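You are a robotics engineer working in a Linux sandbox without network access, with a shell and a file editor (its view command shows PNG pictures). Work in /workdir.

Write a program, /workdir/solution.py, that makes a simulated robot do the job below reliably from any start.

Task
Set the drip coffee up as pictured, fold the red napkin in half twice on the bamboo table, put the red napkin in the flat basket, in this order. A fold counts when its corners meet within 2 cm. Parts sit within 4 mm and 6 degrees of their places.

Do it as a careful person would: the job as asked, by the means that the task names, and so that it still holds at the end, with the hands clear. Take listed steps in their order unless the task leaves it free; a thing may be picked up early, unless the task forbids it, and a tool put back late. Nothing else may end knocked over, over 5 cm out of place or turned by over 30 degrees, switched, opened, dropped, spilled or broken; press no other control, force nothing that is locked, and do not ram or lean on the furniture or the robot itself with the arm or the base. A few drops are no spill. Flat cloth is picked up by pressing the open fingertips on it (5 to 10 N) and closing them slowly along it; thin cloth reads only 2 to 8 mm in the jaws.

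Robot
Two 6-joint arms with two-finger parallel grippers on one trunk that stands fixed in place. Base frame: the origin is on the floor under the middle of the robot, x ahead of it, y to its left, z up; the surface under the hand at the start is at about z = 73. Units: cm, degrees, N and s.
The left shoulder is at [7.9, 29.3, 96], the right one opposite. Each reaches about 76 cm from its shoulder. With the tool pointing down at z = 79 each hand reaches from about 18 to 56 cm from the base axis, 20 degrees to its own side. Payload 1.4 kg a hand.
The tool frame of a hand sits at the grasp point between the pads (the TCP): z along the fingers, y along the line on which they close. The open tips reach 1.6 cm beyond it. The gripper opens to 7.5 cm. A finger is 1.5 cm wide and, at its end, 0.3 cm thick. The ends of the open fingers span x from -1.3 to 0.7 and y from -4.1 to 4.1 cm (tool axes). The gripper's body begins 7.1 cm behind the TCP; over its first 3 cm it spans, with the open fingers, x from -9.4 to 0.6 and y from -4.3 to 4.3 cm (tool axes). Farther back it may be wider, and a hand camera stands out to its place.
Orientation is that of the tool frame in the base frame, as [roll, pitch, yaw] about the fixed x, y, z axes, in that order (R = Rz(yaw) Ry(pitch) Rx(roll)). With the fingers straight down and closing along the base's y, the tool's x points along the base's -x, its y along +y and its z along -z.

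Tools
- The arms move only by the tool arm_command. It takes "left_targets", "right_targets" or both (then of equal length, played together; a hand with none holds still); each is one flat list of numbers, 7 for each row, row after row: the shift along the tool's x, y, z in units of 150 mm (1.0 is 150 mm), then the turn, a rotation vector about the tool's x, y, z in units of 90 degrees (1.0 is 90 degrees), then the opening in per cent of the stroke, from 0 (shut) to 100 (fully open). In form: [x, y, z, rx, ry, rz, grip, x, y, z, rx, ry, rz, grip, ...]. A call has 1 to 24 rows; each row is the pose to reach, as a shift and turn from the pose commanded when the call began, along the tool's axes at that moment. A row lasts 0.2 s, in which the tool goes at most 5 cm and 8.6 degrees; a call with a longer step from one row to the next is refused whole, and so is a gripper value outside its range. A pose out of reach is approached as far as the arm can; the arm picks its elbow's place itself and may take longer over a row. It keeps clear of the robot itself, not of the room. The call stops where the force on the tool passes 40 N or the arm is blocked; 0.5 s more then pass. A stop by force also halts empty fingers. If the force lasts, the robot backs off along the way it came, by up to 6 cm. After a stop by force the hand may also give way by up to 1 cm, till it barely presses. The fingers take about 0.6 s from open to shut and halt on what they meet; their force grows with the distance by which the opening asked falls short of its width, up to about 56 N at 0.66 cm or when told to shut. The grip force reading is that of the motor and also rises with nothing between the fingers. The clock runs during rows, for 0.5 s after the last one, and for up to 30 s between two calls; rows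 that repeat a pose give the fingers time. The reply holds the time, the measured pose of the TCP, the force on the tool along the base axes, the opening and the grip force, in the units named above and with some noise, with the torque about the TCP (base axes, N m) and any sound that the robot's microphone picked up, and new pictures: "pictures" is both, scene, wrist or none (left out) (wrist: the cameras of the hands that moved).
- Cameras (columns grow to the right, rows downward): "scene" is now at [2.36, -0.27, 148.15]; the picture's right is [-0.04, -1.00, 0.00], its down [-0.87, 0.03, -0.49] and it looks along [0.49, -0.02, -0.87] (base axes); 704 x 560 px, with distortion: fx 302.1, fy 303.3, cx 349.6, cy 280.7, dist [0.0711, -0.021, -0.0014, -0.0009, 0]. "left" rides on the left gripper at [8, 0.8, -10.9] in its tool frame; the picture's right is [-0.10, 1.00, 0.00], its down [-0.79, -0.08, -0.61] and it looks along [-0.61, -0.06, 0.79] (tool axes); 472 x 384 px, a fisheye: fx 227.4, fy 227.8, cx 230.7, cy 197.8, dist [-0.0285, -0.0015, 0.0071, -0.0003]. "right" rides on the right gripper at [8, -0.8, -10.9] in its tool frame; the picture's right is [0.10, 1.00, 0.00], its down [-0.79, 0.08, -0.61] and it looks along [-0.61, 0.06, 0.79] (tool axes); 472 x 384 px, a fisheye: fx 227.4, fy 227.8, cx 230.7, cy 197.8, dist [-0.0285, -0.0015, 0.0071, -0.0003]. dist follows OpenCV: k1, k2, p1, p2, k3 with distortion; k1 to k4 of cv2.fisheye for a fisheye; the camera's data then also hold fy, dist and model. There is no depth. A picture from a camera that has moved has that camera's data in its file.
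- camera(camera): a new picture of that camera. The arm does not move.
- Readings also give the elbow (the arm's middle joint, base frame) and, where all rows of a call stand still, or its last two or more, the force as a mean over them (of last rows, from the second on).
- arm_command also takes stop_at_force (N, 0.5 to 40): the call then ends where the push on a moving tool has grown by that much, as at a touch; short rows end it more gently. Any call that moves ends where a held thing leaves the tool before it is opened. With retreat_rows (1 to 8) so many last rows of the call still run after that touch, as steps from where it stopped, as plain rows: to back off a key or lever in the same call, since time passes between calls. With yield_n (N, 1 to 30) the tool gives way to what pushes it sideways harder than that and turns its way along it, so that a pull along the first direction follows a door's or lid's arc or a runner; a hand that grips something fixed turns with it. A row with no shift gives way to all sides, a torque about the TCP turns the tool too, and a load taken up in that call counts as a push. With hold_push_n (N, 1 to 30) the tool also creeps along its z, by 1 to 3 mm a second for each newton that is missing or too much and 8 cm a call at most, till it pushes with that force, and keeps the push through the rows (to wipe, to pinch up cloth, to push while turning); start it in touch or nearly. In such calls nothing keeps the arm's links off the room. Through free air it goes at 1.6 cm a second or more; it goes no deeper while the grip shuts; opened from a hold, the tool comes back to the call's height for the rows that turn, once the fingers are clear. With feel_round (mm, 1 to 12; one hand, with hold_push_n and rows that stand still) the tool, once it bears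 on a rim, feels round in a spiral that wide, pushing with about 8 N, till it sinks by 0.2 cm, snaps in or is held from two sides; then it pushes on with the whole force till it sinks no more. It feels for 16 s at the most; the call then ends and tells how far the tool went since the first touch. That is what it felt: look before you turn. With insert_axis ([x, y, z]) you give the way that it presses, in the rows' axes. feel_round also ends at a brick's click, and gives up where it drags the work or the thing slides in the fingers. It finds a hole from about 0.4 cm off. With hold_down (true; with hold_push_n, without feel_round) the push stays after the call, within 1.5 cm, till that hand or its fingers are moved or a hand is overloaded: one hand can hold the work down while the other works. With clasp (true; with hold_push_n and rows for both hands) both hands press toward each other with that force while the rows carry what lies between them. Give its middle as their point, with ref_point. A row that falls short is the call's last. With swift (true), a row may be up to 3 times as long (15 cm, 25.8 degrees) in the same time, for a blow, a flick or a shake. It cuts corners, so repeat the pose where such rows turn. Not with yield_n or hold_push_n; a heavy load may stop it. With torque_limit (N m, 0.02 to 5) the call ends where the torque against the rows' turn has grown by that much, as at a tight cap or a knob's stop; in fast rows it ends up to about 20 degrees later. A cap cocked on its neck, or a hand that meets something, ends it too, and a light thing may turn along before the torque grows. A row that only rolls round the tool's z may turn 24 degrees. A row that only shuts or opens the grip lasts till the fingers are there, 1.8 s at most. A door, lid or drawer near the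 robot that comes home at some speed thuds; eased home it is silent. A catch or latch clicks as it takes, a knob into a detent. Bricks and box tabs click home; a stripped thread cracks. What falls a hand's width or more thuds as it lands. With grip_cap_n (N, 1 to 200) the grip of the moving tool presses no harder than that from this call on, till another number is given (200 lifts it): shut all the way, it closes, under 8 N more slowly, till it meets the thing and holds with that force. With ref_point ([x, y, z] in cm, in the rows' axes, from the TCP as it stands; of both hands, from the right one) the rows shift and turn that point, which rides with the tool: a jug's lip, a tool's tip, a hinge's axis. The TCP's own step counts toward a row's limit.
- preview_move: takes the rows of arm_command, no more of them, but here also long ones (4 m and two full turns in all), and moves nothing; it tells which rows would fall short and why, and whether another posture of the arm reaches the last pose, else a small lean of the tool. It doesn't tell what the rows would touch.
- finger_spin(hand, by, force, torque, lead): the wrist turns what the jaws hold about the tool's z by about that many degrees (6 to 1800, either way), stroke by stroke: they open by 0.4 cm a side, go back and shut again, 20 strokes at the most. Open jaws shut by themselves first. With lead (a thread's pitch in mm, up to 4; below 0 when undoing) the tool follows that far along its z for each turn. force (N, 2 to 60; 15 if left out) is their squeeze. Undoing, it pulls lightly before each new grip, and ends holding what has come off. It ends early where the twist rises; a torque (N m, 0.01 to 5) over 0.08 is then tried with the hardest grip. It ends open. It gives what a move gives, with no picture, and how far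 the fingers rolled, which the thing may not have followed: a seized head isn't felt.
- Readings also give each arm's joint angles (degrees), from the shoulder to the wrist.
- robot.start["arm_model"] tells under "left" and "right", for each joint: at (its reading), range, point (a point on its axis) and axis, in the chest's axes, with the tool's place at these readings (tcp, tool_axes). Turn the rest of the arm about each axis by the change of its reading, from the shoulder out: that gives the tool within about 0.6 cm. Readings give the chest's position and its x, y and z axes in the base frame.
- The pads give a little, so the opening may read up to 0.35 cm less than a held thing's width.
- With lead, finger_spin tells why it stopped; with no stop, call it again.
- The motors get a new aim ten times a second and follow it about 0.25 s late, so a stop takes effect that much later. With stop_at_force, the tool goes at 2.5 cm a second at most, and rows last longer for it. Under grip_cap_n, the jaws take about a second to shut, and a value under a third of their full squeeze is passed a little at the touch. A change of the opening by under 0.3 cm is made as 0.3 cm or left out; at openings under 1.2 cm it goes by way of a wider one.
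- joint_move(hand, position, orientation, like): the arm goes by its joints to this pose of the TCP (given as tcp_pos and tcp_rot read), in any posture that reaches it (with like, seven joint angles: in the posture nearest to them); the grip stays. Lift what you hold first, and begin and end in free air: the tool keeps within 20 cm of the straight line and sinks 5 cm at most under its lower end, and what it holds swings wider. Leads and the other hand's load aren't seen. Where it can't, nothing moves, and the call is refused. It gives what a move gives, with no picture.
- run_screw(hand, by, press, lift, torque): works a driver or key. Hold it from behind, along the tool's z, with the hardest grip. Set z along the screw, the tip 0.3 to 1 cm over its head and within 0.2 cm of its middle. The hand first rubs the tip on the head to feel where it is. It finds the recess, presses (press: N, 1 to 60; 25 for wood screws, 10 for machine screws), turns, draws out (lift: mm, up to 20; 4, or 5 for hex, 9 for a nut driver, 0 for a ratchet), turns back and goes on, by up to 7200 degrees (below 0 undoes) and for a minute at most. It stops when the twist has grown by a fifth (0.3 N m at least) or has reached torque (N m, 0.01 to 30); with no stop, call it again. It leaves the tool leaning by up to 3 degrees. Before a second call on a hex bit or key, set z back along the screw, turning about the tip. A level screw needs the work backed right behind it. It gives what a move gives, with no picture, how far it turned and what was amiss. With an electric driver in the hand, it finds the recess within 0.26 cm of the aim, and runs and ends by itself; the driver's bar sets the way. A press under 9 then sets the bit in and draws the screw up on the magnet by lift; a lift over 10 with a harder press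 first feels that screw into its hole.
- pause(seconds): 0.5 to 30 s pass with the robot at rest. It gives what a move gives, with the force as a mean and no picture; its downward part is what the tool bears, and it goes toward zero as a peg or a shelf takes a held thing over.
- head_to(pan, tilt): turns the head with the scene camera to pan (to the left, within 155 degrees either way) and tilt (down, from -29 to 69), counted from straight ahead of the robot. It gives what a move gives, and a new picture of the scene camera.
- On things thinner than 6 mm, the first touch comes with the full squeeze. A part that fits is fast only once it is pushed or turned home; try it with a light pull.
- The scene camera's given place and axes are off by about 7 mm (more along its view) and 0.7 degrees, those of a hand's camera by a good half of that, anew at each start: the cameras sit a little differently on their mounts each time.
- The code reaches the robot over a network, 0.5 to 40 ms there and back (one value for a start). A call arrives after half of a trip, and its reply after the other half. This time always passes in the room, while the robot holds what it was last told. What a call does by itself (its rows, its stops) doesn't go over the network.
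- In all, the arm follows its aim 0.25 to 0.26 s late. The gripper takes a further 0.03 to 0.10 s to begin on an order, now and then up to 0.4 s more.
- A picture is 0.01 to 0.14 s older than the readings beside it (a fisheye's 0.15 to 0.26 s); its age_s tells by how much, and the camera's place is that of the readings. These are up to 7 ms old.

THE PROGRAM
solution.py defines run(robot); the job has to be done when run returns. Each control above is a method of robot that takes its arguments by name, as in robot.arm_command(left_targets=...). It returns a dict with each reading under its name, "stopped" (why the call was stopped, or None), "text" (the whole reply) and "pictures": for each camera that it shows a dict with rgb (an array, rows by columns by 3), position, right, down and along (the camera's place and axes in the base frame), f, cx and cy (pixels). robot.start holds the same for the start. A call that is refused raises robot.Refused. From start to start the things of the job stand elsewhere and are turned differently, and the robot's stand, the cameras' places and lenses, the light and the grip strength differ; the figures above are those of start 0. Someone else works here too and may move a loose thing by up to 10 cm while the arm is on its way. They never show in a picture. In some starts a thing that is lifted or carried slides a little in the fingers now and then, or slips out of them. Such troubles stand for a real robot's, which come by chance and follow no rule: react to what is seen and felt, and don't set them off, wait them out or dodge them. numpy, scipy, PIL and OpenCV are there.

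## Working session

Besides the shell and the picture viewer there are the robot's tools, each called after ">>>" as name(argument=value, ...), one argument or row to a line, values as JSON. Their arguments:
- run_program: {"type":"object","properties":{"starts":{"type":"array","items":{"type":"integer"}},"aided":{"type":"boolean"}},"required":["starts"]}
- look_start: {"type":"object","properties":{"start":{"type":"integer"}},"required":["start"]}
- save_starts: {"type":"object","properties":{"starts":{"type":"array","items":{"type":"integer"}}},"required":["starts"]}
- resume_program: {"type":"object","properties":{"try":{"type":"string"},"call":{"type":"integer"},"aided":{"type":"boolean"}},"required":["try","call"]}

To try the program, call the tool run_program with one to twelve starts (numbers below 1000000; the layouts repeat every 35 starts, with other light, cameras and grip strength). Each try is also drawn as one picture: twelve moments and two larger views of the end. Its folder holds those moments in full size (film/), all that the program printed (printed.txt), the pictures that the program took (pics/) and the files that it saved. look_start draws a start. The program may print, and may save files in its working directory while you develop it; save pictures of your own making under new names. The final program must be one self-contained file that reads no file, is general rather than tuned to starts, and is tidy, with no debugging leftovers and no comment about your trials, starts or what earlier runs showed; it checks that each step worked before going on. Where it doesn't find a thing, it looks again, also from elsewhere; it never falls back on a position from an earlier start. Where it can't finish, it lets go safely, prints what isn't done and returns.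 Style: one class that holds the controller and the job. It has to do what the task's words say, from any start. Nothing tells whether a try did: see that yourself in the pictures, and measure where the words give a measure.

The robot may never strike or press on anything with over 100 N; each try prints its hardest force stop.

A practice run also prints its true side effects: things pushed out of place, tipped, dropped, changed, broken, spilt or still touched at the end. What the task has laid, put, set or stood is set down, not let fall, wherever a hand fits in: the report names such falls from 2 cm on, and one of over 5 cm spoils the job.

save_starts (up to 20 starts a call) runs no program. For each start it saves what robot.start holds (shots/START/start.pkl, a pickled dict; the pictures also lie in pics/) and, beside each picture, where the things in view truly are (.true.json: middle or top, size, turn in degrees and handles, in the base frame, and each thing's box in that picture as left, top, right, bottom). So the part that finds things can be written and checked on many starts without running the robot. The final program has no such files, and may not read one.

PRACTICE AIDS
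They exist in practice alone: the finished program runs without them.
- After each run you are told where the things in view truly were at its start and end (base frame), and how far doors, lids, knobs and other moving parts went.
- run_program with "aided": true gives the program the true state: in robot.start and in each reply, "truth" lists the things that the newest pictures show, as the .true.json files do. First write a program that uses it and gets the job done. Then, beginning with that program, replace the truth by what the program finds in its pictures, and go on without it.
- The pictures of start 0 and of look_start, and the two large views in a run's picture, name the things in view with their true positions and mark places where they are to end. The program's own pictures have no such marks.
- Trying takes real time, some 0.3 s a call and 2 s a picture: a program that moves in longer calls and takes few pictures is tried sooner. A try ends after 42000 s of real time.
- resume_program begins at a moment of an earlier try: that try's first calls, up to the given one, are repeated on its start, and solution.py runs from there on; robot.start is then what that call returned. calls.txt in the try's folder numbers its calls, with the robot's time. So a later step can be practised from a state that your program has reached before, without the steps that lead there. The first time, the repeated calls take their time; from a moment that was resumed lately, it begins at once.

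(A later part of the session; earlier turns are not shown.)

```bash
cd /workdir; cat src/50_class.py src/45_cloth.py src/80_run.py
```

```text
# ---------------------------------------------------------------- the controller and the job

# The filter's blocks of six numbers, each with its mean and standard deviation at the start. A joint's
# error is an offset, a sag under its load, a lag behind its last motion, and a play that any move renews.
ARM_ERRORS = {'offset': ([0] * 6, [1.5, 1.5, 1.5, 2, 2, 3]),
              'sag': ([0, 0.03, 0.1, 0.8, 0.8, 0], [0, 0.12, 0.25, 0.7, 0.7, 0.2]),
              'lag': ([0.12, 0.03, 0.03, 0, 0.05, 0.05], [0.06, 0.05, 0.06, 0.06, 0.07, 0.05]),
              'play': ([0] * 6, [0.07, 0.08, 0.1, 0.2, 0.25, 0.15]),
              'mount': ([0] * 6, [0.25, 0.25, 0.45, 0.4, 0.4, 0.4])}
BLOCKS = {'scene': ([0] * 6, [0.7, 0.7, 1.0, 0.7, 0.7, 0.7]), 'glance': ([0] * 6, [0.08] * 6),
          **{(hand, kind): prior for hand in SIDE for kind, prior in ARM_ERRORS.items()},
          **{name: ([0] * 6, [0] * 6) for name in (*RINGS, 'napkin')}}
SLOT = {key: slice(6 * i, 6 * i + 6) for i, key in enumerate(BLOCKS)}
# The share of a thing's edges that a picture has to show for it to count as seen.
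SEEN = {'server': 0.47, 'phin': 0.5, 'lid': 0.55, 'tea': 0.5, 'press': 0.5, 'pot': 0.45, 'tumbler': 0.4,
        'basket': 0.45, 'napkin': 0.55}
# The score that a search's find has to reach.
FOUND = {'server': 0.5, 'phin': 0.35, 'lid': 0.45, 'tea': 0.18, 'press': 0.38, 'pot': 0.25, 'tumbler': 0.24, 'basket': 0.38}


class Job:
    """A step that can't be done raises RuntimeError; the job then lets go, looks again and tries anew."""

    def __init__(self, robot):
        self.robot, self.reading = robot, robot.start
        self.x = np.concatenate([mean for mean, _ in BLOCKS.values()]).astype(float)
        self.spread = np.diag(np.concatenate([sigma for _, sigma in BLOCKS.values()]) ** 2)
        self.anchor, self.holder, self.fixtures, self.missed = {}, {}, {'table': shift(z=TABLE)}, set(FOUND)
        self.aim = {hand: self.read(hand) for hand in SIDE}
        self.gap = {hand: self.reading[hand + '_finger_gap'] for hand in SIDE}
        self.q = {hand: joints(hand, self.read(hand)) for hand in SIDE}
        self.loads = {hand: joint_loads(hand, self.q[hand]) for hand in SIDE}
        self.sense = {hand: np.zeros(6) for hand in SIDE}
        self.mount = {hand: invert(self.read(hand)) @ camera_pose(robot.start['pictures'][hand]) for hand in SIDE}
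        self.pictures, self.placed, self.adrift, self.tilts = {}, [], set(), {}
        self.cloth = self.corners = self.edge = self.origin = None
        self.yaw = 0.0

    # ------------------------------------------------------------ the belief

    def read(self, hand):
        roll, pitch, yaw = self.reading[hand + '_tcp_rot']
        return shift(*self.reading[hand + '_tcp_pos']) @ turn(2, yaw) @ turn(1, pitch) @ turn(0, roll)

    def joint_errors(self, hand, x, loads):
        offset, sag, lag, play = (x[SLOT[hand, kind]] for kind in ('offset', 'sag', 'lag', 'play'))
        return offset + sag * loads - lag * self.sense[hand] + play

    def tool(self, hand, x=None):
        """Where the hand truly is."""
        x = self.x if x is None else x
        return links(hand, self.q[hand] + self.joint_errors(hand, x, self.loads[hand]))[-1]

    def tools(self):
        return {hand: self.tool(hand) for hand in SIDE}

    def reading_for(self, hand, pose):
        """What the hand reads when it truly is at pose."""
        q = joints(hand, pose)
        q -= self.joint_errors(hand, self.x, joint_loads(hand, q))
        return links(hand, np.clip(q, JOINT_LOW + 1, JOINT_HIGH - 1))[-1]

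    def eye(self, camera, x=None):
        x = self.x if x is None else x
        if camera == 'scene':
            return self.pictures['scene']['pose'] @ twist(x[SLOT['scene']] + x[SLOT['glance']])
        return self.tool(camera, x) @ self.mount[camera] @ twist(x[SLOT[camera, 'mount']])

    def pose(self, name, x=None):
        x = self.x if x is None else x
        local = self.anchor[name] @ twist(x[SLOT[name]])
        return self.tool(self.holder[name], x) @ local if self.holder.get(name) else local

    def poses(self):
        return {**self.fixtures, **{name: self.pose(name) for name in self.anchor}}

    def columns(self, *owners):
        """The filter's entries that belong to these things, hands or cameras."""
        owners += ('glance',) * ('scene' in owners) + tuple(self.holder.get(owner) for owner in owners)
        return [i for key, slot in SLOT.items() if (key if isinstance(key, str) else key[0]) in owners
                for i in range(slot.start, slot.stop)]

    def learn(self, miss, *owners):
        """Updates the filter with the knowledge that miss(x) is a standard normal error."""
        prior = self.x
        for _ in range(3):
            value, slope = derive(miss, self.x, self.columns(*owners))
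            gain = np.linalg.solve(slope @ self.spread @ slope.T + np.eye(len(value)), slope @ self.spread).T
            before, self.x = self.x, prior - gain @ (value - slope @ (self.x - prior))
            if abs(self.x - before).max() < 0.3:
                break
        rest = np.eye(len(prior)) - gain @ slope
        self.spread = rest @ self.spread @ rest.T + gain @ gain.T

    def forget(self, key, kept, sigma):
        """Keeps only a share of what is known of a block, and adds new doubt."""
        slot, kept = SLOT[key], np.broadcast_to(kept, 6)
        self.x[slot] *= kept
        self.spread[slot] *= kept[:, None]
        self.spread[:, slot] *= kept
        self.spread[slot, slot] += np.diag(np.square(sigma))

    def put(self, name, pose, sigma):
        self.anchor[name], self.holder[name] = pose, None
        self.forget(name, 0, sigma)

    def loosen(self, name, slide, angle):
        """Allows for a thing's having moved: over its support, or between the pads."""
        if self.holder[name]:
            lever = invert(self.anchor[name]) @ shift(*PAD)
            slope = derive(lambda v: untwist(lever @ twist(v) @ invert(lever)), np.zeros(6), range(6))[1]
            slope *= [slide, 0.005, slide, angle / 10, angle, angle / 10]
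            self.spread[SLOT[name], SLOT[name]] += slope @ slope.T
        elif self.pose(name)[2, 3] > TABLE + 0.6:
            self.forget(name, 1, [slide / 2, slide / 2, slide / 2, angle, angle, 0])
        else:
            self.forget(name, 1, [slide, slide, 0, 0, 0, angle])

    def hand_over(self, name, holder):
        """Lets a thing ride with a hand from now on, or with none."""
        def local(x):
            return (invert(self.tool(holder, x)) if holder else np.eye(4)) @ self.pose(name, x)

        anchor, change = local(self.x), np.eye(len(self.x))
        change[SLOT[name]] = derive(lambda x: untwist(invert(anchor) @ local(x)), self.x, self.columns(name, holder))[1]
        self.spread = change @ self.spread @ change.T
        self.x[SLOT[name]] = 0
        self.anchor[name], self.holder[name] = anchor, holder

    def note(self, reply):
        self.reading = reply
        for hand in SIDE:
            q = joints(hand, self.read(hand))
            moved, self.q[hand] = q - self.q[hand], q
            if abs(moved).max() > 0.12:
                self.loads[hand] = joint_loads(hand, q)
                self.sense[hand] = np.clip(self.sense[hand] + moved / 0.2, -1, 1)
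                kept = np.exp(-abs(moved) / 1.0 - 0.1)
                self.forget((hand, 'play'), kept, np.sqrt(1 - kept ** 2) * ARM_ERRORS['play'][1])
                self.forget((hand, 'offset'), 1, np.full(6, 0.015 * np.sqrt(abs(moved).max())))
                for name in (name for name, holder in self.holder.items() if holder == hand):
                    self.loosen(name, 0.02 + 0.003 * abs(moved).max(), 0.2 + 0.03 * abs(moved).max())

    # ------------------------------------------------------------ looking

    def develop(self, camera, picture):
        picture = self.pictures[camera] = dict(picture, planes=colour_planes(picture['rgb']))
        if camera == 'scene':
            picture.update(pose=camera_pose(picture), clear=np.ones(picture['planes'].shape[:2], np.float32))
            self.forget('glance', 0, BLOCKS['glance'][1])
        else:
            tool = invert(self.eye(camera)) @ self.tool(camera)
            picture['clear'] = hand_mask(picture, tool, self.reading[camera + '_finger_gap'])
        picture['tint'] = table_tint(picture)
        return picture

    def register(self, picture, relative, edges_at, enough, *owners):
        """Fits edges whose pose in the camera's frame is relative(x), and learns from them if enough are found."""
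        guess = relative(self.x)
        slope = derive(lambda x: untwist(invert(guess) @ relative(x)), self.x, self.columns(*owners))[1]
        spread = slope @ self.spread @ slope.T
        pose, share, evidence = fit_edges(picture, guess, spread, edges_at)
        if enough - 0.15 < share < enough + 0.15:
            freer = fit_edges(picture, guess, 5 * spread, edges_at)
            if freer[1] > share + 0.25:
                pose, share, evidence = freer
        if share >= enough:
            self.learn(lambda x: evidence[0] @ untwist(invert(pose) @ relative(x)) - evidence[1], *owners)
        return share >= enough

    def see_fingers(self, hand, picture):
        """Learns from the fingers' outline how the camera sits on the hand."""
        picture = dict(picture, planes=colour_planes(picture['rgb']), clear=np.ones(picture['rgb'].shape[:2], 'f4'))
        edges = finger_edges(self.reading[hand + '_finger_gap'])
        return self.register(picture, lambda x: invert(self.mount[hand] @ twist(x[SLOT[hand, 'mount']])),
                             lambda _: edges, 0.6, hand)

    def see(self, camera, name):
        """Looks for a thing in a camera's last picture: True if seen, False if it isn't there, None if unsure."""
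        picture, eye, poses = self.pictures[camera], self.eye(camera), self.poses()

        def edges_at(pose):
            edges = unhidden_edges(name, {**poses, name: eye @ pose}, eye[:3, 3])
            if len(edges) == 0:
                return edges
            return edges[sample(picture['clear'], project(picture, carry(pose, edges[:, :3]))) > 0.9]

        def relative(x):
            return invert(self.eye(camera, x)) @ self.pose(name, x)

        guess = relative(self.x)
        shown, whole = len(edges_at(guess)), len(thing_edges(name, invert(guess)[:3, 3]))
        if shown < max(10, 0.3 * whole):
            return None
        if self.register(picture, relative, edges_at, SEEN[name], camera, name):
            return True
        if name in self.placed or self.sunk(name) or shown < 0.6 * whole and not self.holder[name]:
            return None
        spread = self.spread.copy()
        self.loosen(name, 0.8, 6)
        if self.register(picture, relative, edges_at, SEEN[name] + 0.1, camera, name):
            return True
        self.spread = spread
        return False

    def observe(self, camera, picture):
        """Updates the belief from a picture."""
        self.develop(camera, picture)
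        for name in SEEN:
            seen = self.see(camera, name) if name in self.anchor else None
            if seen is not None:
                self.missed = self.missed - {name} if seen else self.missed | {name}

    def search(self, camera, strictness=1.0):
        """Searches the table in a camera's last picture for the missed things; tells whether all are found."""
        for name in FOUND:
            if name not in self.missed or self.holder.get(name):
                continue
            others = {other: self.pose(other) for other in self.anchor.keys() - self.missed - set(self.placed)}
            for score, pose in find_on_table(self.pictures[camera], self.eye(camera), name):
                middle = np.append(carry(pose, [0, 0, 0.6]), 1.0)
                if score > FOUND[name] * strictness and middle[0] > (self.edge or 0) - 3 and all(
                        distance(middle, *other) > 0 for other in others.items() if other[0] in FOUND):
                    self.put(name, pose, [1, 1, 0.02, 0.1, 0.1, 3])
                    if self.see(camera, name) or strictness == 1:
                        self.missed.discard(name)
                        break
            for part in self.placed if name == 'server' else []:
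                self.put(part, seat(part, self.poses()), [0.5, 0.5, 0.1, 1.5, 1.5, 0])
        return not self.missed & {name for name in FOUND if not self.holder.get(name)}

    def survey(self):
        """Parks the hands and finds what is not where it was thought to be: with the scene camera, then with a hand's."""
        for pan, tilt, aside in ((-6, 58, 0), (-14, 62, 5), (4, 54, 8)):
            for hand in sorted(SIDE, key=lambda hand: self.read(hand)[0, 3]):
                self.park(hand, aside)
            self.note(self.robot.head_to(pan=pan, tilt=tilt))
            self.observe('scene', self.reading['pictures']['scene'])
            if self.search('scene'):
                return
        for x, y in [] if self.load('right') else itertools.product((28, 42), (-35, -18, 0)):
            self.travel('right', tool_pose([x, y, 96], heading(outward('right', [x, y]))), look=True)
            if self.search('right', 0.7):
                return
        raise RuntimeError('not found: ' + ', '.join(sorted(self.missed)))

    # ------------------------------------------------------------ moving

    def play(self, rows, look=False, **options):
        """Sends rows of (commanded pose, opening in cm) for one or both hands; tells whether all of them ran."""
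        count = len(next(iter(rows.values())))
        for first in range(0, count, 24):
            targets = {}
            for hand, line in rows.items():
                back = invert(self.aim[hand])
                targets[hand + '_targets'] = [
                    float(value) for pose, gap in line[first:first + 24]
                    for value in (*untwist(back @ pose) / np.repeat([15, 90], 3), np.clip(100 * gap / STROKE, 0, 100))]
            last = first + 24 >= count
            self.note(self.robot.arm_command(pictures='wrist' if look and last else 'none', **targets, **options))
            cut = self.reading['stopped'] or 'out of reach' in self.reading['text']
            for hand, line in rows.items():
                self.aim[hand], self.gap[hand] = line[first:first + 24][-1]
                if cut or 'hold_push_n' in options:
                    self.aim[hand] = self.read(hand)
                    self.adrift.add(hand)
            for name, holder in self.holder.items():
                if holder and self.gap[holder] == 0 and not self.holds(holder, GRIPS[name][0]):
                    self.hand_over(name, None)
                    self.put(name, shift(*self.pose(name)[:2, 3], TABLE), [2, 2, 0.02, 0.1, 0.1, 3])
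                    self.missed.add(name)
                    raise RuntimeError(f'the {name} slipped out of the fingers')
            if cut:
                return False
        for hand in rows if look else []:
            self.observe(hand, self.reading['pictures'][hand])
        return True

    def settle(self, hand):
        """Makes the commanded pose known again after a call that left it unknown. For free air only."""
        if hand in self.adrift:
            self.aim[hand] = self.read(hand)
            with contextlib.suppress(self.robot.Refused):
                self.note(self.robot.joint_move(hand=hand, position=self.reading[hand + '_tcp_pos'],
                                                orientation=self.reading[hand + '_tcp_rot'],
                                                like=self.reading[hand + '_joint angles']))
                self.adrift.discard(hand)

    def glide(self, ways, gap=None, speed=3.0, look=False, rest=0, **options):
        """Moves hands together through commanded poses, easing into and out of each."""
        rows = {hand: [] for hand in ways}
        for leg in range(len(next(iter(ways.values())))):
            ends = {hand: ([self.aim[hand]] + way)[leg:leg + 2] for hand, way in ways.items()}
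            if all(abs(a - b).max() < 1e-3 for a, b in ends.values()):
                continue
            cruise = max(steps_between(a, b, speed, 2.7 * speed) for a, b in ends.values())
            pace = np.minimum(1, (np.minimum(np.arange(cruise + 2), np.arange(cruise + 2)[::-1]) + 1) / 3)
            pace = pace if cruise > 1 else np.ones(1)
            for hand, (a, b) in ends.items():
                rows[hand] += [blend(a, b, share) for share in np.cumsum(pace) / pace.sum()]
        for hand, line in rows.items():
            line += [ways[hand][-1]] * max(rest, 2 * look, len(line) == 0)
        return self.play({hand: [(pose, self.gap[hand] if gap is None else gap) for pose in line]
                          for hand, line in rows.items()}, look, **options)

    def go(self, hand, *poses, **options):
        """Moves a hand through true poses."""
        return self.glide({hand: [self.reading_for(hand, pose) for pose in poses]}, **options)

    def nudge(self, hand, pose, wiggle=0.0, **options):
        """Corrects a hand by what it lacks of a true pose nearby, so that friction is made up for.

        The command never lies more than a light push under the hand. A wiggle circles round it on the way.
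        """
        wanted = self.reading_for(hand, pose)
        lead = untwist(invert(wanted) @ self.aim[hand] @ invert(self.tool(hand)) @ pose)
        lead *= np.repeat([min(1, 1.0 / (norm(lead[:3]) + 1e-9)), min(1, 1.0 / (norm(lead[3:]) + 1e-9))], 3)
        aim = wanted @ twist(lead)
        aim[2, 3] = max(aim[2, 3], self.read(hand)[2, 3] - 1.1)
        if wiggle:
            phases = np.linspace(0, np.pi, 22)
            way = [shift(*wiggle * np.sin(a) ** 0.5 * turn(2, np.degrees(6 * a))[:2, 0]) @ aim for a in phases[:-1]]
            return self.play({hand: [(pose, self.gap[hand]) for pose in way + [aim] * 3]}, **options)
        return self.glide({hand: [aim]}, **{'speed': 0.7, **options})

    def load(self, hand):
        for name, holder in self.holder.items():
            if holder == hand:
                return name, invert(self.tool(hand)) @ self.pose(name)
        return None

    def travel(self, hand, goal, spared=(), **options):
        """Takes a hand to a true pose, over whatever stands between."""
        gap = max(self.reading[hand + '_finger_gap'], options.get('gap') or 0)
        way, _ = plan_route(hand, self.tools(), goal, gap, self.poses(), spared, self.load(hand))
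        if hand in self.adrift or options.get('gap', STROKE) < gap - 0.1:
            self.go(hand, way.pop(0))
            self.settle(hand)
        if not self.go(hand, *way, **options):
            raise RuntimeError('the arm did not get to where it was sent')

    def park(self, hand, aside=0):
        """Takes a hand out of the scene camera's way; what it holds stays upright."""
        goal = tool_pose([22 - aside / 2, -(41 + aside) * SIDE[hand], 100], -20 * SIDE[hand])
        if self.load(hand):
            lean = np.degrees(np.arccos(-self.tool(hand)[2, 2]))
            goal = tool_pose([28, -(50 + aside) * SIDE[hand], 93], -40 * SIDE[hand], lean)
        if norm((self.tool(hand) - goal)[:3, 3]) > 3.5:
            self.travel(hand, goal)

    def fingers(self, hand, gap, rows=3, **options):
        line = [(self.aim[hand], value) for value in np.linspace(self.reading[hand + '_finger_gap'], gap, rows + 1)[1:]]
        return self.play({hand: line + line[-1:] * 2}, **options)


# ---------------------------------------------------------------- how the hands hold cloth

SQUARE = 30.3
CHECK = 1.94  # the period of the napkin's pattern


def strains(hand, pose, gap, poses):
    """What speaks against a pose: joint limits, reach and nearby things."""
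    farther = shift(*2.5 * outward(hand, pose[:3, 3])) @ pose
    short = norm((links(hand, joints(hand, farther))[-1] - farther)[:3, 3])
    room = min(clearance([pose], gap, poses, ('table', 'basket')),
               clearance([shift(z=z) @ pose for z in (0, 2, 4, 6)], gap, {name: poses[name] for name in STACKING}) - 0.5)
    return np.array([max(6 - leeway(hand, pose), 0) / 2.2 + 2 * short, 1.7 * max(1.5 - room, 0)])


def ease(aims, poses, guesses=None, level=(), fixed=None, gap=0.0, upright=10, onward=(0, 0, 0)):
    """For each hand's spot and yaw, the tool's pose with the least swing, lean and roll that reach it with ease.

    Also returns these tilts. The hands in level keep both fingertips equally high. fixed holds the pose of a hand that stays.
    """
    def unpack(values):
        tilts = {hand: tilt * [1, 1, hand not in level] for hand, tilt in zip(aims, values.reshape(-1, 3))}
        return {hand: tips_pose(spot, yaw + tilts[hand][0], *tilts[hand][1:]) for hand, (spot, yaw) in aims.items()}, tilts

    def faults(values):
        tools, tilts = unpack(values)
        both = {**(fixed or {}), **tools}
        parts = [[1.7 * max(margin - room_between(both), 0) if len(both) > 1 else 0]]
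        for hand, tilt in tilts.items():
            parts += [(tilt - [0, upright, 0]) / ([15, 10, 1] if hand in level else [30, 40, 30]), strains(hand, shift(*onward) @ tools[hand], gap, poses)]
        return np.concatenate(parts)

    margin = 1.8 + 0.15 * max(np.ptp([spot for spot, _ in aims.values()], axis=0).max() - 14, 0)
    starts = [np.ravel([(guesses or {}).get(hand, (0, upright, 0)) for hand in aims]), np.tile([0, 30, 0], len(aims))]
    fits = [least_squares(faults, start + 0.1, x_scale=10, ftol=0.01, max_nfev=15) for start in starts]
    return unpack(min(fits, key=lambda fit: fit.cost).x)


def gathering(pose, way, start, gap, step, follow):
    """The pose and gap of a hand that has gone from one gap to another on cloth that lies toward way.

    It follows by a share of the change, so that the inner finger stays, and rolls to keep the outer one a step lower.
    """
    pivot = shift(*carry(pose, TIPS) + way * gap / 2) @ turn(2, heading(way))
    roll = np.degrees(step / max(start + 0.3, 1.5) - step / max(gap + 0.3, 1.5))
    return shift(*way * (start - gap) * follow) @ pivot @ turn(1, roll) @ invert(pivot) @ pose, gap


def flat_frame(point, yaw):
    return shift(*point[:2], TABLE) @ turn(2, yaw)


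def line_aims(frame, x, z, width, facings):
    """Each hand's spot and yaw for holding the ends of a line, x ahead of its frame and z over it."""
    return {hand: (carry(frame, [x, -SIDE[hand] * width / 2, z]), heading(frame[:2, 0]) + 90 * facing)
            for hand, facing in facings.items()}


def strip_site(poses, edge, limit):
    """Where the first fold's open side is laid, no farther left than limit: a frame with x toward the fold.

    The strip points at the robot, keeps off the other things, and lets the hands finish both folds within easy reach.
    """
    area = np.array([[x, y, 0, 2.5] for x in np.linspace(0, 19, 5) for y in np.linspace(-15, 15, 7)])
    sites = []
    for slant, y in itertools.product(range(10, 31, 4), range(-10, 36)):
        site = flat_frame([0, y], slant - 90)
        site = shift(max(edge + V['margin'], 26) - carry(site, area[:, :3])[:, 0].min()) @ site
        balls = np.column_stack([carry(site, area[:, :3]), area[:, 3]])
        room = min(distance(balls, name, pose) for name, pose in poses.items() if name in RINGS)
        reaches = [norm(carry(site, spot)[:2] - [6, -30 * SIDE[hand]])
                   for hand, spot in (('left', [4.5, 14, 0]), ('right', [28, 0, 0]), ('right', [3.5, -14, 0]))]
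        sites.append((np.sum(np.maximum(np.subtract(reaches, [56, 48, 50]), 0) ** 2) / 10 + slant / 10 + abs(y - 10) / 50
                      + 10 * max(-room, 0) + 5 * max(balls[:, 1].max() - limit, 0), len(sites), site))
    return min(sites)[2]

    # ------------------------------------------------------------ the whole job

    def release(self):
        """Sets down what the hands hold, and lets go."""
        pinching = [hand for hand in SIDE if self.holds_cloth(hand)]
        if pinching:
            for hand in pinching:
                self.settle(hand)
            drop = min(clearance([self.tool(hand)], 0, self.poses()) for hand in pinching) - 2
            self.glide({hand: [shift(z=-max(drop, 0)) @ self.aim[hand]] for hand in pinching}, speed=1.5)
        for hand in SIDE:
            if self.load(hand):
                name = self.load(hand)[0]
                self.go(hand, shift(z=STACKING[name][2] + 1.5) @ self.tool(hand), speed=1.0)
                self.stand(name, hand, *self.origin)
            elif self.gap[hand] == 0:
                self.fingers(hand, min(self.reading[hand + '_finger_gap'] + 2, STROKE))
                self.withdraw(hand, 3)

    def attempt(self, step, *arguments):
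        """Does a step of the job; after a trouble it lets go, looks and tries again. Tells whether it is done."""
        for tries in range(V['tries']):
            try:
                if tries:
                    self.release()
                    for hand in SIDE:
                        self.forget((hand, 'offset'), 1, np.full(6, 0.5))
                    self.survey()
                step(*arguments)
                return True
            except (RuntimeError, self.robot.Refused) as trouble:
                print(trouble)
        return False

    def begin(self):
        self.find_napkin()
        self.fixtures['card'] = shift(*self.pose('server')[:3, 3]) @ CARD

    def finish(self):
        self.release()
        for hand in sorted(SIDE, key=lambda hand: self.read(hand)[0, 3]):
            self.park(hand)

    def run(self):
        for hand in SIDE:
            self.see_fingers(hand, self.robot.start['pictures'][hand])
        steps = [('finding the things', self.begin), ('making room', self.make_room),
                 *((f'setting up the {name}', self.place, name) for name in STACKING),
                 ('folding the napkin', self.fold), ('putting the napkin in the basket', self.stow)]
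        while steps and self.attempt(*steps[0][1:]):
            del steps[0]
        for _ in range(2):
            with contextlib.suppress(RuntimeError, self.robot.Refused):
                self.finish()
        print('Not done: ' + ', '.join(words for words, *_ in steps) if steps else 'Done.')


def run(robot):
    Job(robot).run()
```

```bash
cd /workdir; cat src/60_coffee.py src/40_plan.py src/35_search.py
```

```text
    # ------------------------------------------------------------ the coffee

    def off_seat(self, name, aside=(0, 0, 0)):
        """A part's distance from its place, or from a spot aside of it, level and in height, and its tilt."""
        miss = invert(shift(*aside) @ seat(name, self.poses())) @ self.pose(name)
        return norm(miss[:2, 3]), miss[2, 3], np.degrees(np.arccos(min(miss[2, 2], 1)))

    def sunk(self, name):
        """Whether the press has dipped into the cup, where little of it shows."""
        if name != 'press' or 'phin' not in self.anchor:
            return False
        level, height, _ = self.off_seat(name)
        return level < 1.5 and height < STACKING[name][2] + 0.8

    def between_pads(self, hand, name, x):
        held = invert(self.tool(hand, x)) @ self.pose(name, x)
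        return np.array([carry(held, [0, 0, GRIPS[name][1] + 1])[1] / 0.06, held[1, 2] / np.radians(0.7)])

    def holds(self, hand, width):
        return abs(self.reading[hand + '_finger_gap'] - width) < 0.7

    def withdraw(self, hand, rise, **options):
        """Draws a hand back from a thing: upward, and along the fingers where they lean."""
        start = self.tool(hand)
        back = -start[:3, 2] * [1, 1, 0]
        self.go(hand, shift(*(back * rise * 0.7)) @ shift(z=rise) @ start, speed=1.5, **options)

    def sighted(self, name, hand):
        """Whether a thing is where it is thought to be; if the hand's last picture missed it, it looks from higher up."""
        if name in self.missed:
            self.go(hand, shift(z=6) @ self.tool(hand), speed=2.0, look=True)
        return name not in self.missed

    def grasp(self, name, hand, grip, width, above):
        """Comes down on a thing and closes the fingers on it; grip gives the hand's pose from the thing's."""
        def goal(rise=0.0):
            return shift(z=rise) @ grip(self.pose(name))

        self.park('left' if hand == 'right' else 'right')
        planned = self.pose(name)[:3, 3]
        self.travel(hand, goal(above), gap=opening(width), look=True)
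        if not self.sighted(name, hand) or norm(self.pose(name)[:3, 3] - planned) > 1.5:
            raise RuntimeError(f'the {name} has been moved')
        self.go(hand, goal(above), goal(0.3), speed=1.5, look=True)
        for _ in range(5):
            if (abs(goal() - self.tool(hand))[:3, 3] < [0.2, 0.2, 0.3]).all():
                break
            self.nudge(hand, goal(), look=True)
        if norm((goal() - self.tool(hand))[:3, 3]) > 0.7:
            raise RuntimeError(f'the {name} is not between the fingers')
        self.fingers(hand, width + 0.5, 2, grip_cap_n=GRIP_FORCE)
        self.fingers(hand, 0, 1, grip_cap_n=GRIP_FORCE)
        if not self.holds(hand, width):
            raise RuntimeError(f'the fingers missed the {name}')

    def take(self, name, hand, lean, yaw):
        """Grips a part and lifts it a little."""
        width, height = GRIPS[name]
        self.grasp(name, hand, lambda pose: grip_pose(name, pose[:3, 3], yaw, lean), width, HEIGHTS[name] - height + 3)
        self.origin = self.pose(name)[:3, 3], yaw
        self.forget(name, 1, [0.15, 0.15, 0.03, 1.5, 1.5, 0])
        self.learn(lambda x: self.between_pads(hand, name, x), hand, name)
        self.hand_over(name, hand)
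        self.go(hand, shift(z=2) @ self.tool(hand), speed=1.0, look=True)

    def holding_at(self, hand, foot, yaw):
        """The hand's pose that has the held part upright at foot."""
        back = invert(self.load(hand)[1])
        return shift(*foot) @ turn(2, yaw + 90 - heading(back[:2, 1])) @ back

    def let_go(self, name, hand, rest):
        """Opens the fingers on a part that should come to rest at the given pose, and looks at it."""
        self.fingers(hand, GRIPS[name][0] + 0.5, 3)
        self.put(name, rest, [0.12, 0.12, 0.1, 1.5, 1.5, 0])
        self.missed.discard(name)
        self.fingers(hand, min(GRIPS[name][0] + 1.3, STROKE), 2, look=True)
        self.withdraw(hand, HEIGHTS[name] - GRIPS[name][1] + 2, look=True)

    def set_down(self, name, hand, yaw):
        """Brings the held part over its place, lowers it in and lets go.

        The hand's camera tells least how far away the part is, so further tries aim a little nearer and farther.
        """
        depth, aside = STACKING[name][2], np.zeros(3)

        def over(rise):
            return self.holding_at(hand, seat(name, self.poses())[:3, 3] + aside + [0, 0, rise], yaw)

        def step(rise, wiggle=0.0):
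            for support in supports(name):
                self.loosen(support, 0.02 + wiggle / 5, 0.15)
            self.nudge(hand, over(rise), wiggle, look=True)
            return self.off_seat(name, aside)[:2]

        self.travel(hand, over(depth + 2), supports(name), speed=2.0, look=True)
        if 'server' in self.missed:
            self.survey()
            self.travel(hand, over(depth + 2), supports(name), speed=2.0, look=True)
        for attempt, farther in enumerate((0, -0.2, 0.2, 0, -0.4, 0.4)):
            aside = farther * turn(2, yaw)[:3, 0]
            level, height, _ = self.off_seat(name, aside)
            for _ in range(7):
                if level < 0.1 and depth + 0.15 < height < depth + 1.0:
                    break
                level, height = step(max(depth + 0.6, height - 0.7))
            stalls = 0
            while height > (0.5 if name == 'press' else 0.15) and stalls < (1 if height < 0.3 else 3):
                before = height
                level, height = step(max(height - 0.9, -0.2), (0.2 + 0.04 * attempt) * stalls)
                stalls += height > before - 0.12
            if height < max(0.35, depth / 4):
                break
            self.go(hand, shift(z=max(depth + 1 - height, 0.8)) @ self.tool(hand), speed=0.7, look=True)
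        else:
            raise RuntimeError(f'the {name} does not go into its place')
        self.let_go(name, hand, seat(name, self.poses()))

    def stand(self, name, hand, foot, yaw):
        """Stands a held part on a free spot."""
        self.travel(hand, self.holding_at(hand, foot + [0, 0, 1.5], yaw), speed=2.0, look=True)
        for _ in range(5):
            if self.pose(name)[2, 3] > foot[2] + 0.15:
                self.nudge(hand, self.holding_at(hand, foot, yaw), look=True)
        self.let_go(name, hand, shift(*self.pose(name)[:2, 3], foot[2]))

    def set_aside(self, name):
        foot, hand, lean, yaw_up, yaw_down = plan_aside(name, self.poses(), self.cloth, self.edge)
        self.take(name, hand, lean, yaw_up)
        self.stand(name, hand, foot, yaw_down)

    def slide_server(self, way, hand, width, grip):
        """Grips a ring of the empty server and slides it over the table."""
        self.grasp('server', hand, lambda pose: pose @ grip, width, 4)
        self.put('server', way[-1], [0.8, 0.8, 0.02, 0.1, 0.1, 5])
        self.go(hand, *(pose @ grip for pose in way[1:]), speed=0.7)
        self.fingers(hand, opening(width))
        self.withdraw(hand, 4, look=True)
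        self.survey()

    def make_room(self):
        """Brings the empty server's rings within easy reach; the part nearest to it may have to give way."""
        for _ in range(3):
            poses = self.poses()
            merit = seating_merit(poses)
            slide = plan_slide(poses, self.cloth, merit + 0.6 if merit > 0 else 2) if merit < 3.3 else None
            if slide:
                self.slide_server(*slide)
            elif merit > 0:
                return
            else:
                self.set_aside(min(STACKING, key=lambda name: norm((poses[name] - poses['server'])[:3, 3])))
        if seating_merit(self.poses()) < 0:
            raise RuntimeError('the server is out of reach')

    def place(self, name):
        def plan():
            return plan_part(name, self.poses(), seat(name, self.poses())[:3, 3])

        merit, hand, lean, yaw_up, yaw_down = plan()
        if merit < 0:
            self.set_aside(name)
            merit, hand, lean, yaw_up, yaw_down = plan()
        if merit < 0:
            raise RuntimeError(f'there is no room to handle the {name}')
        self.take(name, hand, lean, yaw_up)
        self.set_down(name, hand, yaw_down)
        if not self.sighted(name, hand) or (np.abs(self.off_seat(name)) > [0.4, 0.4, 5]).any():
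            raise RuntimeError(f'the {name} does not sit in its place')
        self.placed.append(name)


# ---------------------------------------------------------------- room to move

# The coffee in the card's order: each part's support, its height on it, and how deep it dips in.
STACKING = {'tumbler': ('server', BOARD, 0.7), 'phin': ('tumbler', 7.25, 0.55), 'press': ('phin', 1.95, 4.15),
            'lid': ('phin', 5.4, 0.7), 'pot': ('server', BOARD, 0.7), 'tea': ('server', BOARD, 0.7)}
# How each part is held: its width in the jaws and the height of the fingertips on it.
GRIPS = {'tumbler': (5.5, 5.2), 'phin': (5.4, 3.5), 'press': (1.2, 2.7), 'lid': (1.45, 1.8),
         'pot': (4.1, 2.3), 'tea': (4.6, 2.3)}
PAD = np.array([-0.35, 0, 0.9])
TIPS = np.array([0.2, 0, TIP])
GRIP_FORCE = 35
LEANS = range(10, 57, 4)
# Flat things as rounded boxes: corner radius, bottom, top and half the straight lengths.
SLABS = {'server': [(2.07, 0, RING_TOP, 6.4, 4.7)], 'basket': [(1.5, 0, 2.4, 8.5, 8.5)],
         'napkin': [(0.1, 0, 0.1, 15, 15)], 'card': [(0.1, 0, 31, 5, 28)], 'table': [(0.1, -30, 0, 200, 200)]}
CARD = shift(8.3) @ turn(1, 28) @ shift(5)  # it leans back, close behind the server
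HAND_BALLS = np.array([[x, y, -8.2, 1.3] for x in (-0.6, -4.4, -6.4, -8.4) for y in (-3.9, -2, 0, 2, 3.9)]
                      + [[-4.4, 0, z, 3.3] for z in (-12, -17, -22)]
                      + [[8.7, 0.8, -12.2, 2.3], [8.7, -0.8, -12.2, 2.3], [5, 0, -13, 1.3], [2, 0, -13, 1.3]])
FINGER_BALLS = np.array([[0.7 - r - share * (2 - 2 * r + 0.86 * (TIP - z)), r, z, r] for share in (0, 0.5, 1)
                         for z, r in ((1.4, 0.2), (0, 0.3), (-1.5, 0.45), (-3, 0.75), (-4.5, 1.1), (-6, 1.3))])


def opening(width):
    return min(width + 2.2, STROKE)


def seat(name, poses):
    support, height, _ = STACKING[name]
    return poses[support] @ shift(*SEATS.get(name, (0, 0))[:2], height)


def supports(name):
    return {STACKING[name][0]} | supports(STACKING[name][0]) if name in STACKING else set()


def grip_pose(name, foot, yaw, lean):
    """The tool's pose for holding a part that stands upright at foot."""
    pose = tool_pose([0, 0, 0], yaw, lean)
    axis, lowest = carry(pose, PAD), carry(pose, [0.5, 0, TIP])
    return shift(*(foot - [axis[0], axis[1], lowest[2] - GRIPS[name][1]])) @ pose


def tips_pose(spot, yaw, lean, roll=0.0):
    """The tool's pose with its fingertips at a spot; a roll tilts it sideways."""
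    return shift(*spot) @ turn(2, yaw) @ turn(0, roll) @ turn(1, 180 - lean) @ shift(*-TIPS)


def distance(balls, name, pose):
    """The least distance of balls (x, y, z, radius in the last axis) from a thing."""
    points = carry(invert(pose), balls[..., :3])
    least = np.inf
    for radius, bottom, top, *straight in BODIES.get(name) or SLABS[name]:
        out = norm(np.maximum(abs(points[..., :2]) - (straight or 0), 0), axis=-1) - radius
        up = np.maximum(points[..., 2] - top, bottom - points[..., 2])
        gap = np.hypot(np.maximum(out, 0), np.maximum(up, 0)) + np.minimum(np.maximum(out, up), 0)
        least = min(least, (gap - balls[..., 3]).min())
    return least


def clearance(tools, gap, poses, spared=(), load=None):
    """The least distance of the hand from the things, over the given tool poses.

    load is a held part's name and pose in the tool. It and the fingers' ends may touch the spared things.
    """
    fingers = np.vstack([(FINGER_BALLS + [0, gap / 2, 0, 0]) * [1, side, 1, 1] for side in (1, -1)])
    ends, body = fingers[fingers[:, 2] > -2], np.vstack([fingers[fingers[:, 2] <= -2], HAND_BALLS])
    if load:
        rim = [[r * np.cos(a), r * np.sin(a), z] for r, bottom, top in BODIES[load[0]] for z in (bottom, top)
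               for a in np.arange(10) * np.pi / 5]
        ends = np.vstack([ends, np.column_stack([carry(load[1], rim), np.zeros(len(rim))])])
    balls = np.vstack([body, ends])
    balls = np.array([np.column_stack([carry(tool, balls[:, :3]), balls[:, 3]]) for tool in tools])
    return min(distance(balls[:, :len(body)] if name in spared else balls, name, pose)
               for name, pose in poses.items() if not (load and name == load[0]))


def outward(hand, point):
    """The level direction from a shoulder to a point."""
    way = np.array([point[0] - 6, point[1] + 30 * SIDE[hand], 0])
    return way / norm(way)


def best_yaw(hand, name, foot, lean, poses, spared, rise):
    """The merit and the yaw of the best way to come down on a part's place by rise."""
    options = [(-np.inf, 0.0)]
    for swing in range(-90, 91, 10):
        yaw = heading(outward(hand, foot)) + swing
        tools = [shift(z=z) @ grip_pose(name, foot, yaw, lean) for z in (0, rise / 2, rise)]
        slack = min(leeway(hand, tools[0]), leeway(hand, tools[2]))
        if slack > 2:
            room = clearance(tools, opening(GRIPS[name][0]), poses, spared)
            merit = min(room, 1.2) * 2 + min(room, 3) * 0.3 + min(slack, 10) / 8 - abs(swing) / 150
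            options.append((merit - 10 * (room < 0.4), yaw))
    return max(options)


def plan_part(name, poses, foot, leans=LEANS):
    """The best merit, hand, lean, and yaws for taking a part and setting it at foot; the merit is over 0 if it can be done."""
    others = {other: pose for other, pose in poses.items() if other != name}
    plans = []
    for hand, lean in itertools.product(SIDE, leans):
        down, yaw_down = best_yaw(hand, name, foot, lean, others, supports(name), STACKING[name][2] + 1)
        if down > -5:
            up, yaw_up = best_yaw(hand, name, poses[name][:3, 3], lean, others, supports(name), 4)
            plans.append((min(up, down) + 0.2 * max(up, down) - abs(lean) / 50, hand, lean, yaw_up, yaw_down))
    return max(plans, default=(-np.inf, None, 0, 0, 0))


def seating_merit(poses):
    """The merit of the hardest place to come down on, when the parts are set up in their order."""
    poses, merits = dict(poses), []
    for name in STACKING:
        del poses[name]
        merits.append(max(best_yaw(hand, name, seat(name, poses)[:3, 3], lean, poses, supports(name), 2)[0]
                          for hand, lean in itertools.product(SIDE, LEANS)))
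        poses[name] = seat(name, poses)
    return min(merits)


def free_spots(poses, cloth, edge):
    """Spots on the table within easy reach that keep off the things and the cloth, the roomiest first."""
    spots = np.array(list(itertools.product(np.arange(max(edge + 5, 30), 53, 2), range(-40, 10, 2), [TABLE])))
    rooms = [min(norm(cloth - spot, axis=1).min(), distance(np.append(spot, 5), 'server', poses['server']),
                 *(distance(np.append(spot, 0), name, pose) for name, pose in poses.items() if name in RINGS)) for spot in spots]
    return [spots[i] for i in np.argsort(rooms)[::-1] if rooms[i] > 4.5]


def plan_aside(name, poses, cloth, edge):
    """A free spot for a part, and the hand, lean and yaws for bringing it there."""
    others = {other: pose for other, pose in poses.items() if other != name}
    for foot in free_spots(others, cloth, edge)[:5]:
        merit, *plan = plan_part(name, poses, foot, range(-22, 57, 8))
        if merit > 0:
            return foot, *plan
    raise RuntimeError(f'there is no room to handle the {name}')


def ring_grip(way, poses):
    """The merit, hand, width and pose in the server's frame of the best grip round a ring for sliding it along way."""
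    grips = [(-np.inf,)]
    for (x, y, radius), hand, lean, swing in itertools.product(SEATS.values(), SIDE, range(16, 53, 6), range(-80, 81, 10)):
        foot, width = carry(way[0], [x, y, BOARD + 0.1]), 2 * (radius + RING_WALL)
        grip = invert(way[0]) @ tips_pose(foot, heading(outward(hand, foot)) + swing, lean)
        slack = min(leeway(hand, pose @ grip) for pose in way[::2])
        if slack > 3:
            room = clearance([pose @ grip for pose in way], opening(width), poses, ['server'])
            grips.append((min(room, 1.2) - 0.7 - 10 * (room < 0.7) + min(slack, 10) / 20 - lean / 200, hand, width, grip))
    return max(grips, key=lambda grip: grip[0])


def plan_slide(poses, cloth, wanted):
    """A short way for the empty server to where its seating merit is over wanted, and a grip for it; or None."""
    outline = np.array([[x, y, 1] for x in np.linspace(-6.4, 6.4, 7) for y in np.linspace(-4.7, 4.7, 4)])
    others, ways = {name: pose for name, pose in poses.items() if name not in ('server', 'table')}, []
    for x, y, angle in itertools.product(range(-8, 1), range(-6, 7, 3), range(-78, 79, 13)):
        way = [shift(x * share, y * share) @ poses['server'] @ turn(2, angle * share) for share in np.linspace(0, 1, 5)]
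        balls = np.array([np.column_stack([carry(pose, outline), np.full(len(outline), 2.07)]) for pose in way])
        if all(distance(balls[1:], name, pose) > min(1.0, distance(balls[0], name, pose)) for name, pose in others.items()) \
                and distance(np.column_stack([cloth, np.ones(len(cloth))]), 'server', way[-1]) > 0:
            big, pot, tea = (norm(carry(way[-1], [*ring[:2], 0])[:2] - [6, -30]) for ring in SEATS.values())
            effort = 0.4 * np.hypot(x, y) + abs(angle) / 15 + 3 * (np.hypot(x, y) > 4.5 or abs(angle) > 30)
            ways.append((max(2 * max(pot + 1, tea - 1) - big, 64) + effort, len(ways), way))
    for _, _, way in sorted(ways)[:6]:
        if seating_merit({**poses, 'server': way[-1]}) > wanted:
            merit, *grip = ring_grip(way, poses)
            if merit > 0:
                return way, *grip
    return None


def steps_between(start, end, stride, angle):
    change = untwist(invert(start) @ end)
    return int(np.ceil(max(norm(change[:3]) / stride, norm(change[3:]) / angle, 1e-6)))


def plan_route(hand, hands, goal, gap, poses, spared=(), load=None):
    """Waypoints that rise, cross and come down, as low as the things allow; and their clearance."""
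    def raised(pose, height, back):
        low, out = pose[2, 3], outward(hand, pose[:3, 3])
        pose = shift(*-back * out) @ shift(z=max(height - low, 0)) @ pose
        for _ in range(20):
            q = joints(hand, pose)
            step = (float(body_room(hand, q) < 2.5) - (q[2] < 30)) * out - [0, 0, q[3] > 85 and pose[2, 3] > low + 1]
            if not step.any():
                break
            pose = shift(*step) @ pose
        return pose

    def apart(tools):
        return min(room_between({**hands, hand: tool}) for tool in tools)

    start = hands[hand]
    wanted = min(2.5, clearance([start, goal], gap, poses, spared, load) - 0.1)
    lowest, routes = max(start[2, 3], goal[2, 3]), []
    for height, (back, aside) in itertools.product(np.arange(lowest, max(lowest + 5, 103), 2), ((0, 0), (5, 0), (10, 0), (0, 10))):
        way = [start, raised(start, height, 0), raised(shift(y=-aside * SIDE[hand]) @ goal, height, back), goal]
        if back or aside:
            way.insert(3, raised(goal, min(height, goal[2, 3] + 4), 0))
        tools = [blend(a, b, share) for a, b in zip(way, way[1:])
                 for share in np.linspace(0, 1, steps_between(a, b, 1.5, 6) + 1)[1:]]
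        over = [tool for tool in tools if min(norm((tool - end)[:2, 3]) for end in (start, goal)) > 1.5]
        room = min(clearance(tools, gap, poses, spared, load) - wanted,
                   clearance(over, gap, poses, (), load) - min(wanted, 1.5) if over else 0)
        room += min(0, min(leeway(hand, tool) for tool in tools) - 0.5)
        room += min(0, apart(tools[::2]) - min(2.5, apart([start, goal]) - 0.2))
        routes.append((room, way[1:]))
        if room >= 0:
            break
    room, way = max(routes, key=lambda route: route[0])
    return way, room + wanted


def table_tint(picture):
    planes = picture['planes'][picture['clear'] > 0]
    wood = planes[(planes[:, 0] > 0.8) & (planes[:, 1] < -0.15) & (planes[:, 1] > -0.5)]
    return np.median(wood, axis=0) * [0, 1, 1] if len(wood) > 500 else np.array([0, -0.33, 0.12])


def likeness(picture, pose, name, offsets):
    """How well a thing's colours match, from 0 to 1, for each of many offsets in the camera's frame."""
    angles = np.arange(6) * np.pi / 3
    spots = np.array([[r * np.cos(a), r * np.sin(a), *rest] for r, *rest in COLOURS[name] for a in angles])
    seen = sample(picture['planes'], project(picture, carry(pose, spots[:, :3]) + offsets[:, None]))
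    miss = (seen - picture['tint'] - spots[:, 3:]) / [0.17, 0.13 if name == 'tea' else 0.06, 0.04]
    return np.exp(-(miss ** 2).sum(-1) / 4).mean(1)


def search_table(picture, camera, name):
    """Likely poses of a thing that stands anywhere on the table, the best match first."""
    step = 0.4 if name in BODIES else 0.8
    yaws = {'server': range(0, 180, 9), 'basket': range(0, 90, 9)}.get(name, [0])
    tile = np.array(list(itertools.product(np.arange(-6, 6, step), np.arange(-6, 6, step), [0])))
    seen, finds = invert(camera), []
    for x, y in itertools.product(range(24, 80, 12), range(-60, 42, 12)):
        colour = likeness(picture, seen @ shift(x, y, TABLE), name, tile @ seen[:3, :3].T)
        grid, colour = tile[colour > 0.2], colour[colour > 0.2]
        for yaw in yaws if len(grid) else []:
            pose = shift(x, y, TABLE) @ turn(2, yaw)
            edges = unhidden_edges(name, {name: pose}, camera[:3, 3])
            edges = edges if name in BODIES else edges[edges[:, 9] == STEP]
            score = colour * match(picture, seen @ pose, edges, grid @ seen[:3, :3].T, 3.5 * step)
            for _ in range(2):
                best = np.argmax(score)
                finds.append((score[best], shift(*grid[best]) @ pose))
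                score[norm(grid - grid[best], axis=1) < 3] = -1
    poses = []
    for score, pose in sorted(finds, key=lambda find: -find[0])[:200]:
        if score > 0.05 and all(norm(pose[:3, 3] - other[:3, 3]) > 2.5 for other in poses):
            poses.append(pose)
    return poses[:4] + [pose @ turn(2, 180) for pose in poses[:4] if name == 'server']


def find_on_table(picture, camera, name):
    """The search's poses, fitted and scored, the best first."""
    def edges_at(pose):
        return unhidden_edges(name, {name: camera @ pose}, camera[:3, 3])

    finds, none = [], np.zeros((1, 3))
    for pose in search_table(picture, camera, name):
        pose = fit_edges(picture, invert(camera) @ pose, np.diag([0.4, 0.4, 0.05, 0.3, 0.3, 4]) ** 2, edges_at)[0]
        score = match(picture, pose, edges_at(pose), none) * likeness(picture, pose, name, none)
        finds.append((score[0], camera @ pose))
    return sorted(finds, key=lambda find: -find[0])


# The spots of the table at which pictures are read for cloth and for the table's edge.
PITCH = 0.2
GRID = np.dstack(np.meshgrid(np.arange(12, 85, PITCH), np.arange(-68, 58, PITCH), TABLE + 0.2, indexing='ij'))


def from_above(picture, camera):
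    """The picture's planes at the grid's spots, with colours beyond the table's, and where they can be seen."""
    pixels = project(picture, carry(invert(camera), GRID))
    return sample(picture['planes'], pixels) - picture['tint'], sample(picture['clear'], pixels) > 0.9


def cloth_spots(picture, camera):
    """The spots that the largest patch of red and white check covers."""
    planes, clear = from_above(picture, camera)
    light, blue, red = np.moveaxis(planes, 2, 0)
    pink = (blue + 0.7 * red > 0.135) & (light + 1.5 * red > 0.35) & clear
    check = cv2.blur((pink & (red > 0.08)).astype(np.float32), (11, 11)) > 0.2
    mask = pink & (cv2.dilate(check.astype(np.uint8), np.ones((13, 13), np.uint8)) > 0)
    count, labels = cv2.connectedComponents(mask.astype(np.uint8))
    return GRID[labels == 1 + np.argmax(np.bincount(labels[mask] - 1, minlength=1))] if count > 1 else GRID[:0, 0]


def cloth_corners(spots, yaw):
    """The corners of a patch, counter-clockwise from the near left as seen along yaw, and its frame."""
    (x, y), _, angle = cv2.minAreaRect(spots[:, :2].astype(np.float32))
    frame = shift(x, y, TABLE) @ turn(2, yaw + (angle - yaw + 45) % 90 - 45)
    return spots[np.argmax(carry(invert(frame), spots)[:, :2] @ np.sign(CORNERS[:, :2]).T, axis=0)], frame


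def check_steps(picture, camera, frame):
    """The two steps by which the check repeats round a frame, in its axes; None where the pattern isn't clear."""
    xs, ys = np.arange(-2.5, 2.51, 0.15), np.arange(-3.5, 3.51, 0.15)
    pixels = project(picture, carry(invert(camera) @ frame, np.dstack(np.meshgrid(xs, ys, 0, indexing='ij'))))
    window = np.outer(np.hanning(len(xs)), np.hanning(len(ys))) ** 0.7
    weights = window * (sample(picture['clear'], pixels) > 0.9)
    if weights.sum() < 0.9 * window.sum():
        return None
    red = sample(picture['planes'], pixels)[..., 2]
    red -= np.average(red, weights=weights)
    along, across, waves = np.arange(0.38, 0.66, 0.002), np.arange(-0.2, 0.2, 0.004), []
    for in_x, in_y in ((along, across), (across, along)):
        power = abs(np.exp(2j * np.pi * np.outer(in_x, xs)) @ (red * weights) @ np.exp(2j * np.pi * np.outer(ys, in_y))) ** 2
        if 2 * power.max() < 0.33 * weights.sum() * (weights * red ** 2).sum():
            return None
        i, j = np.unravel_index(power.argmax(), power.shape)
        waves.append([in_x[i], in_y[j]])
    return np.linalg.inv(waves).T


def table_edge(picture, camera, y):
    """How far ahead the table begins near y."""
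    light = np.median(from_above(picture, camera)[0][:, abs(GRID[0, :, 1] - y) < 22, 0], axis=1)[:150]
    return GRID[3 + np.argmax((light[6:] - light[:-6]) * light[6:] ** 2), 0, 0]
```

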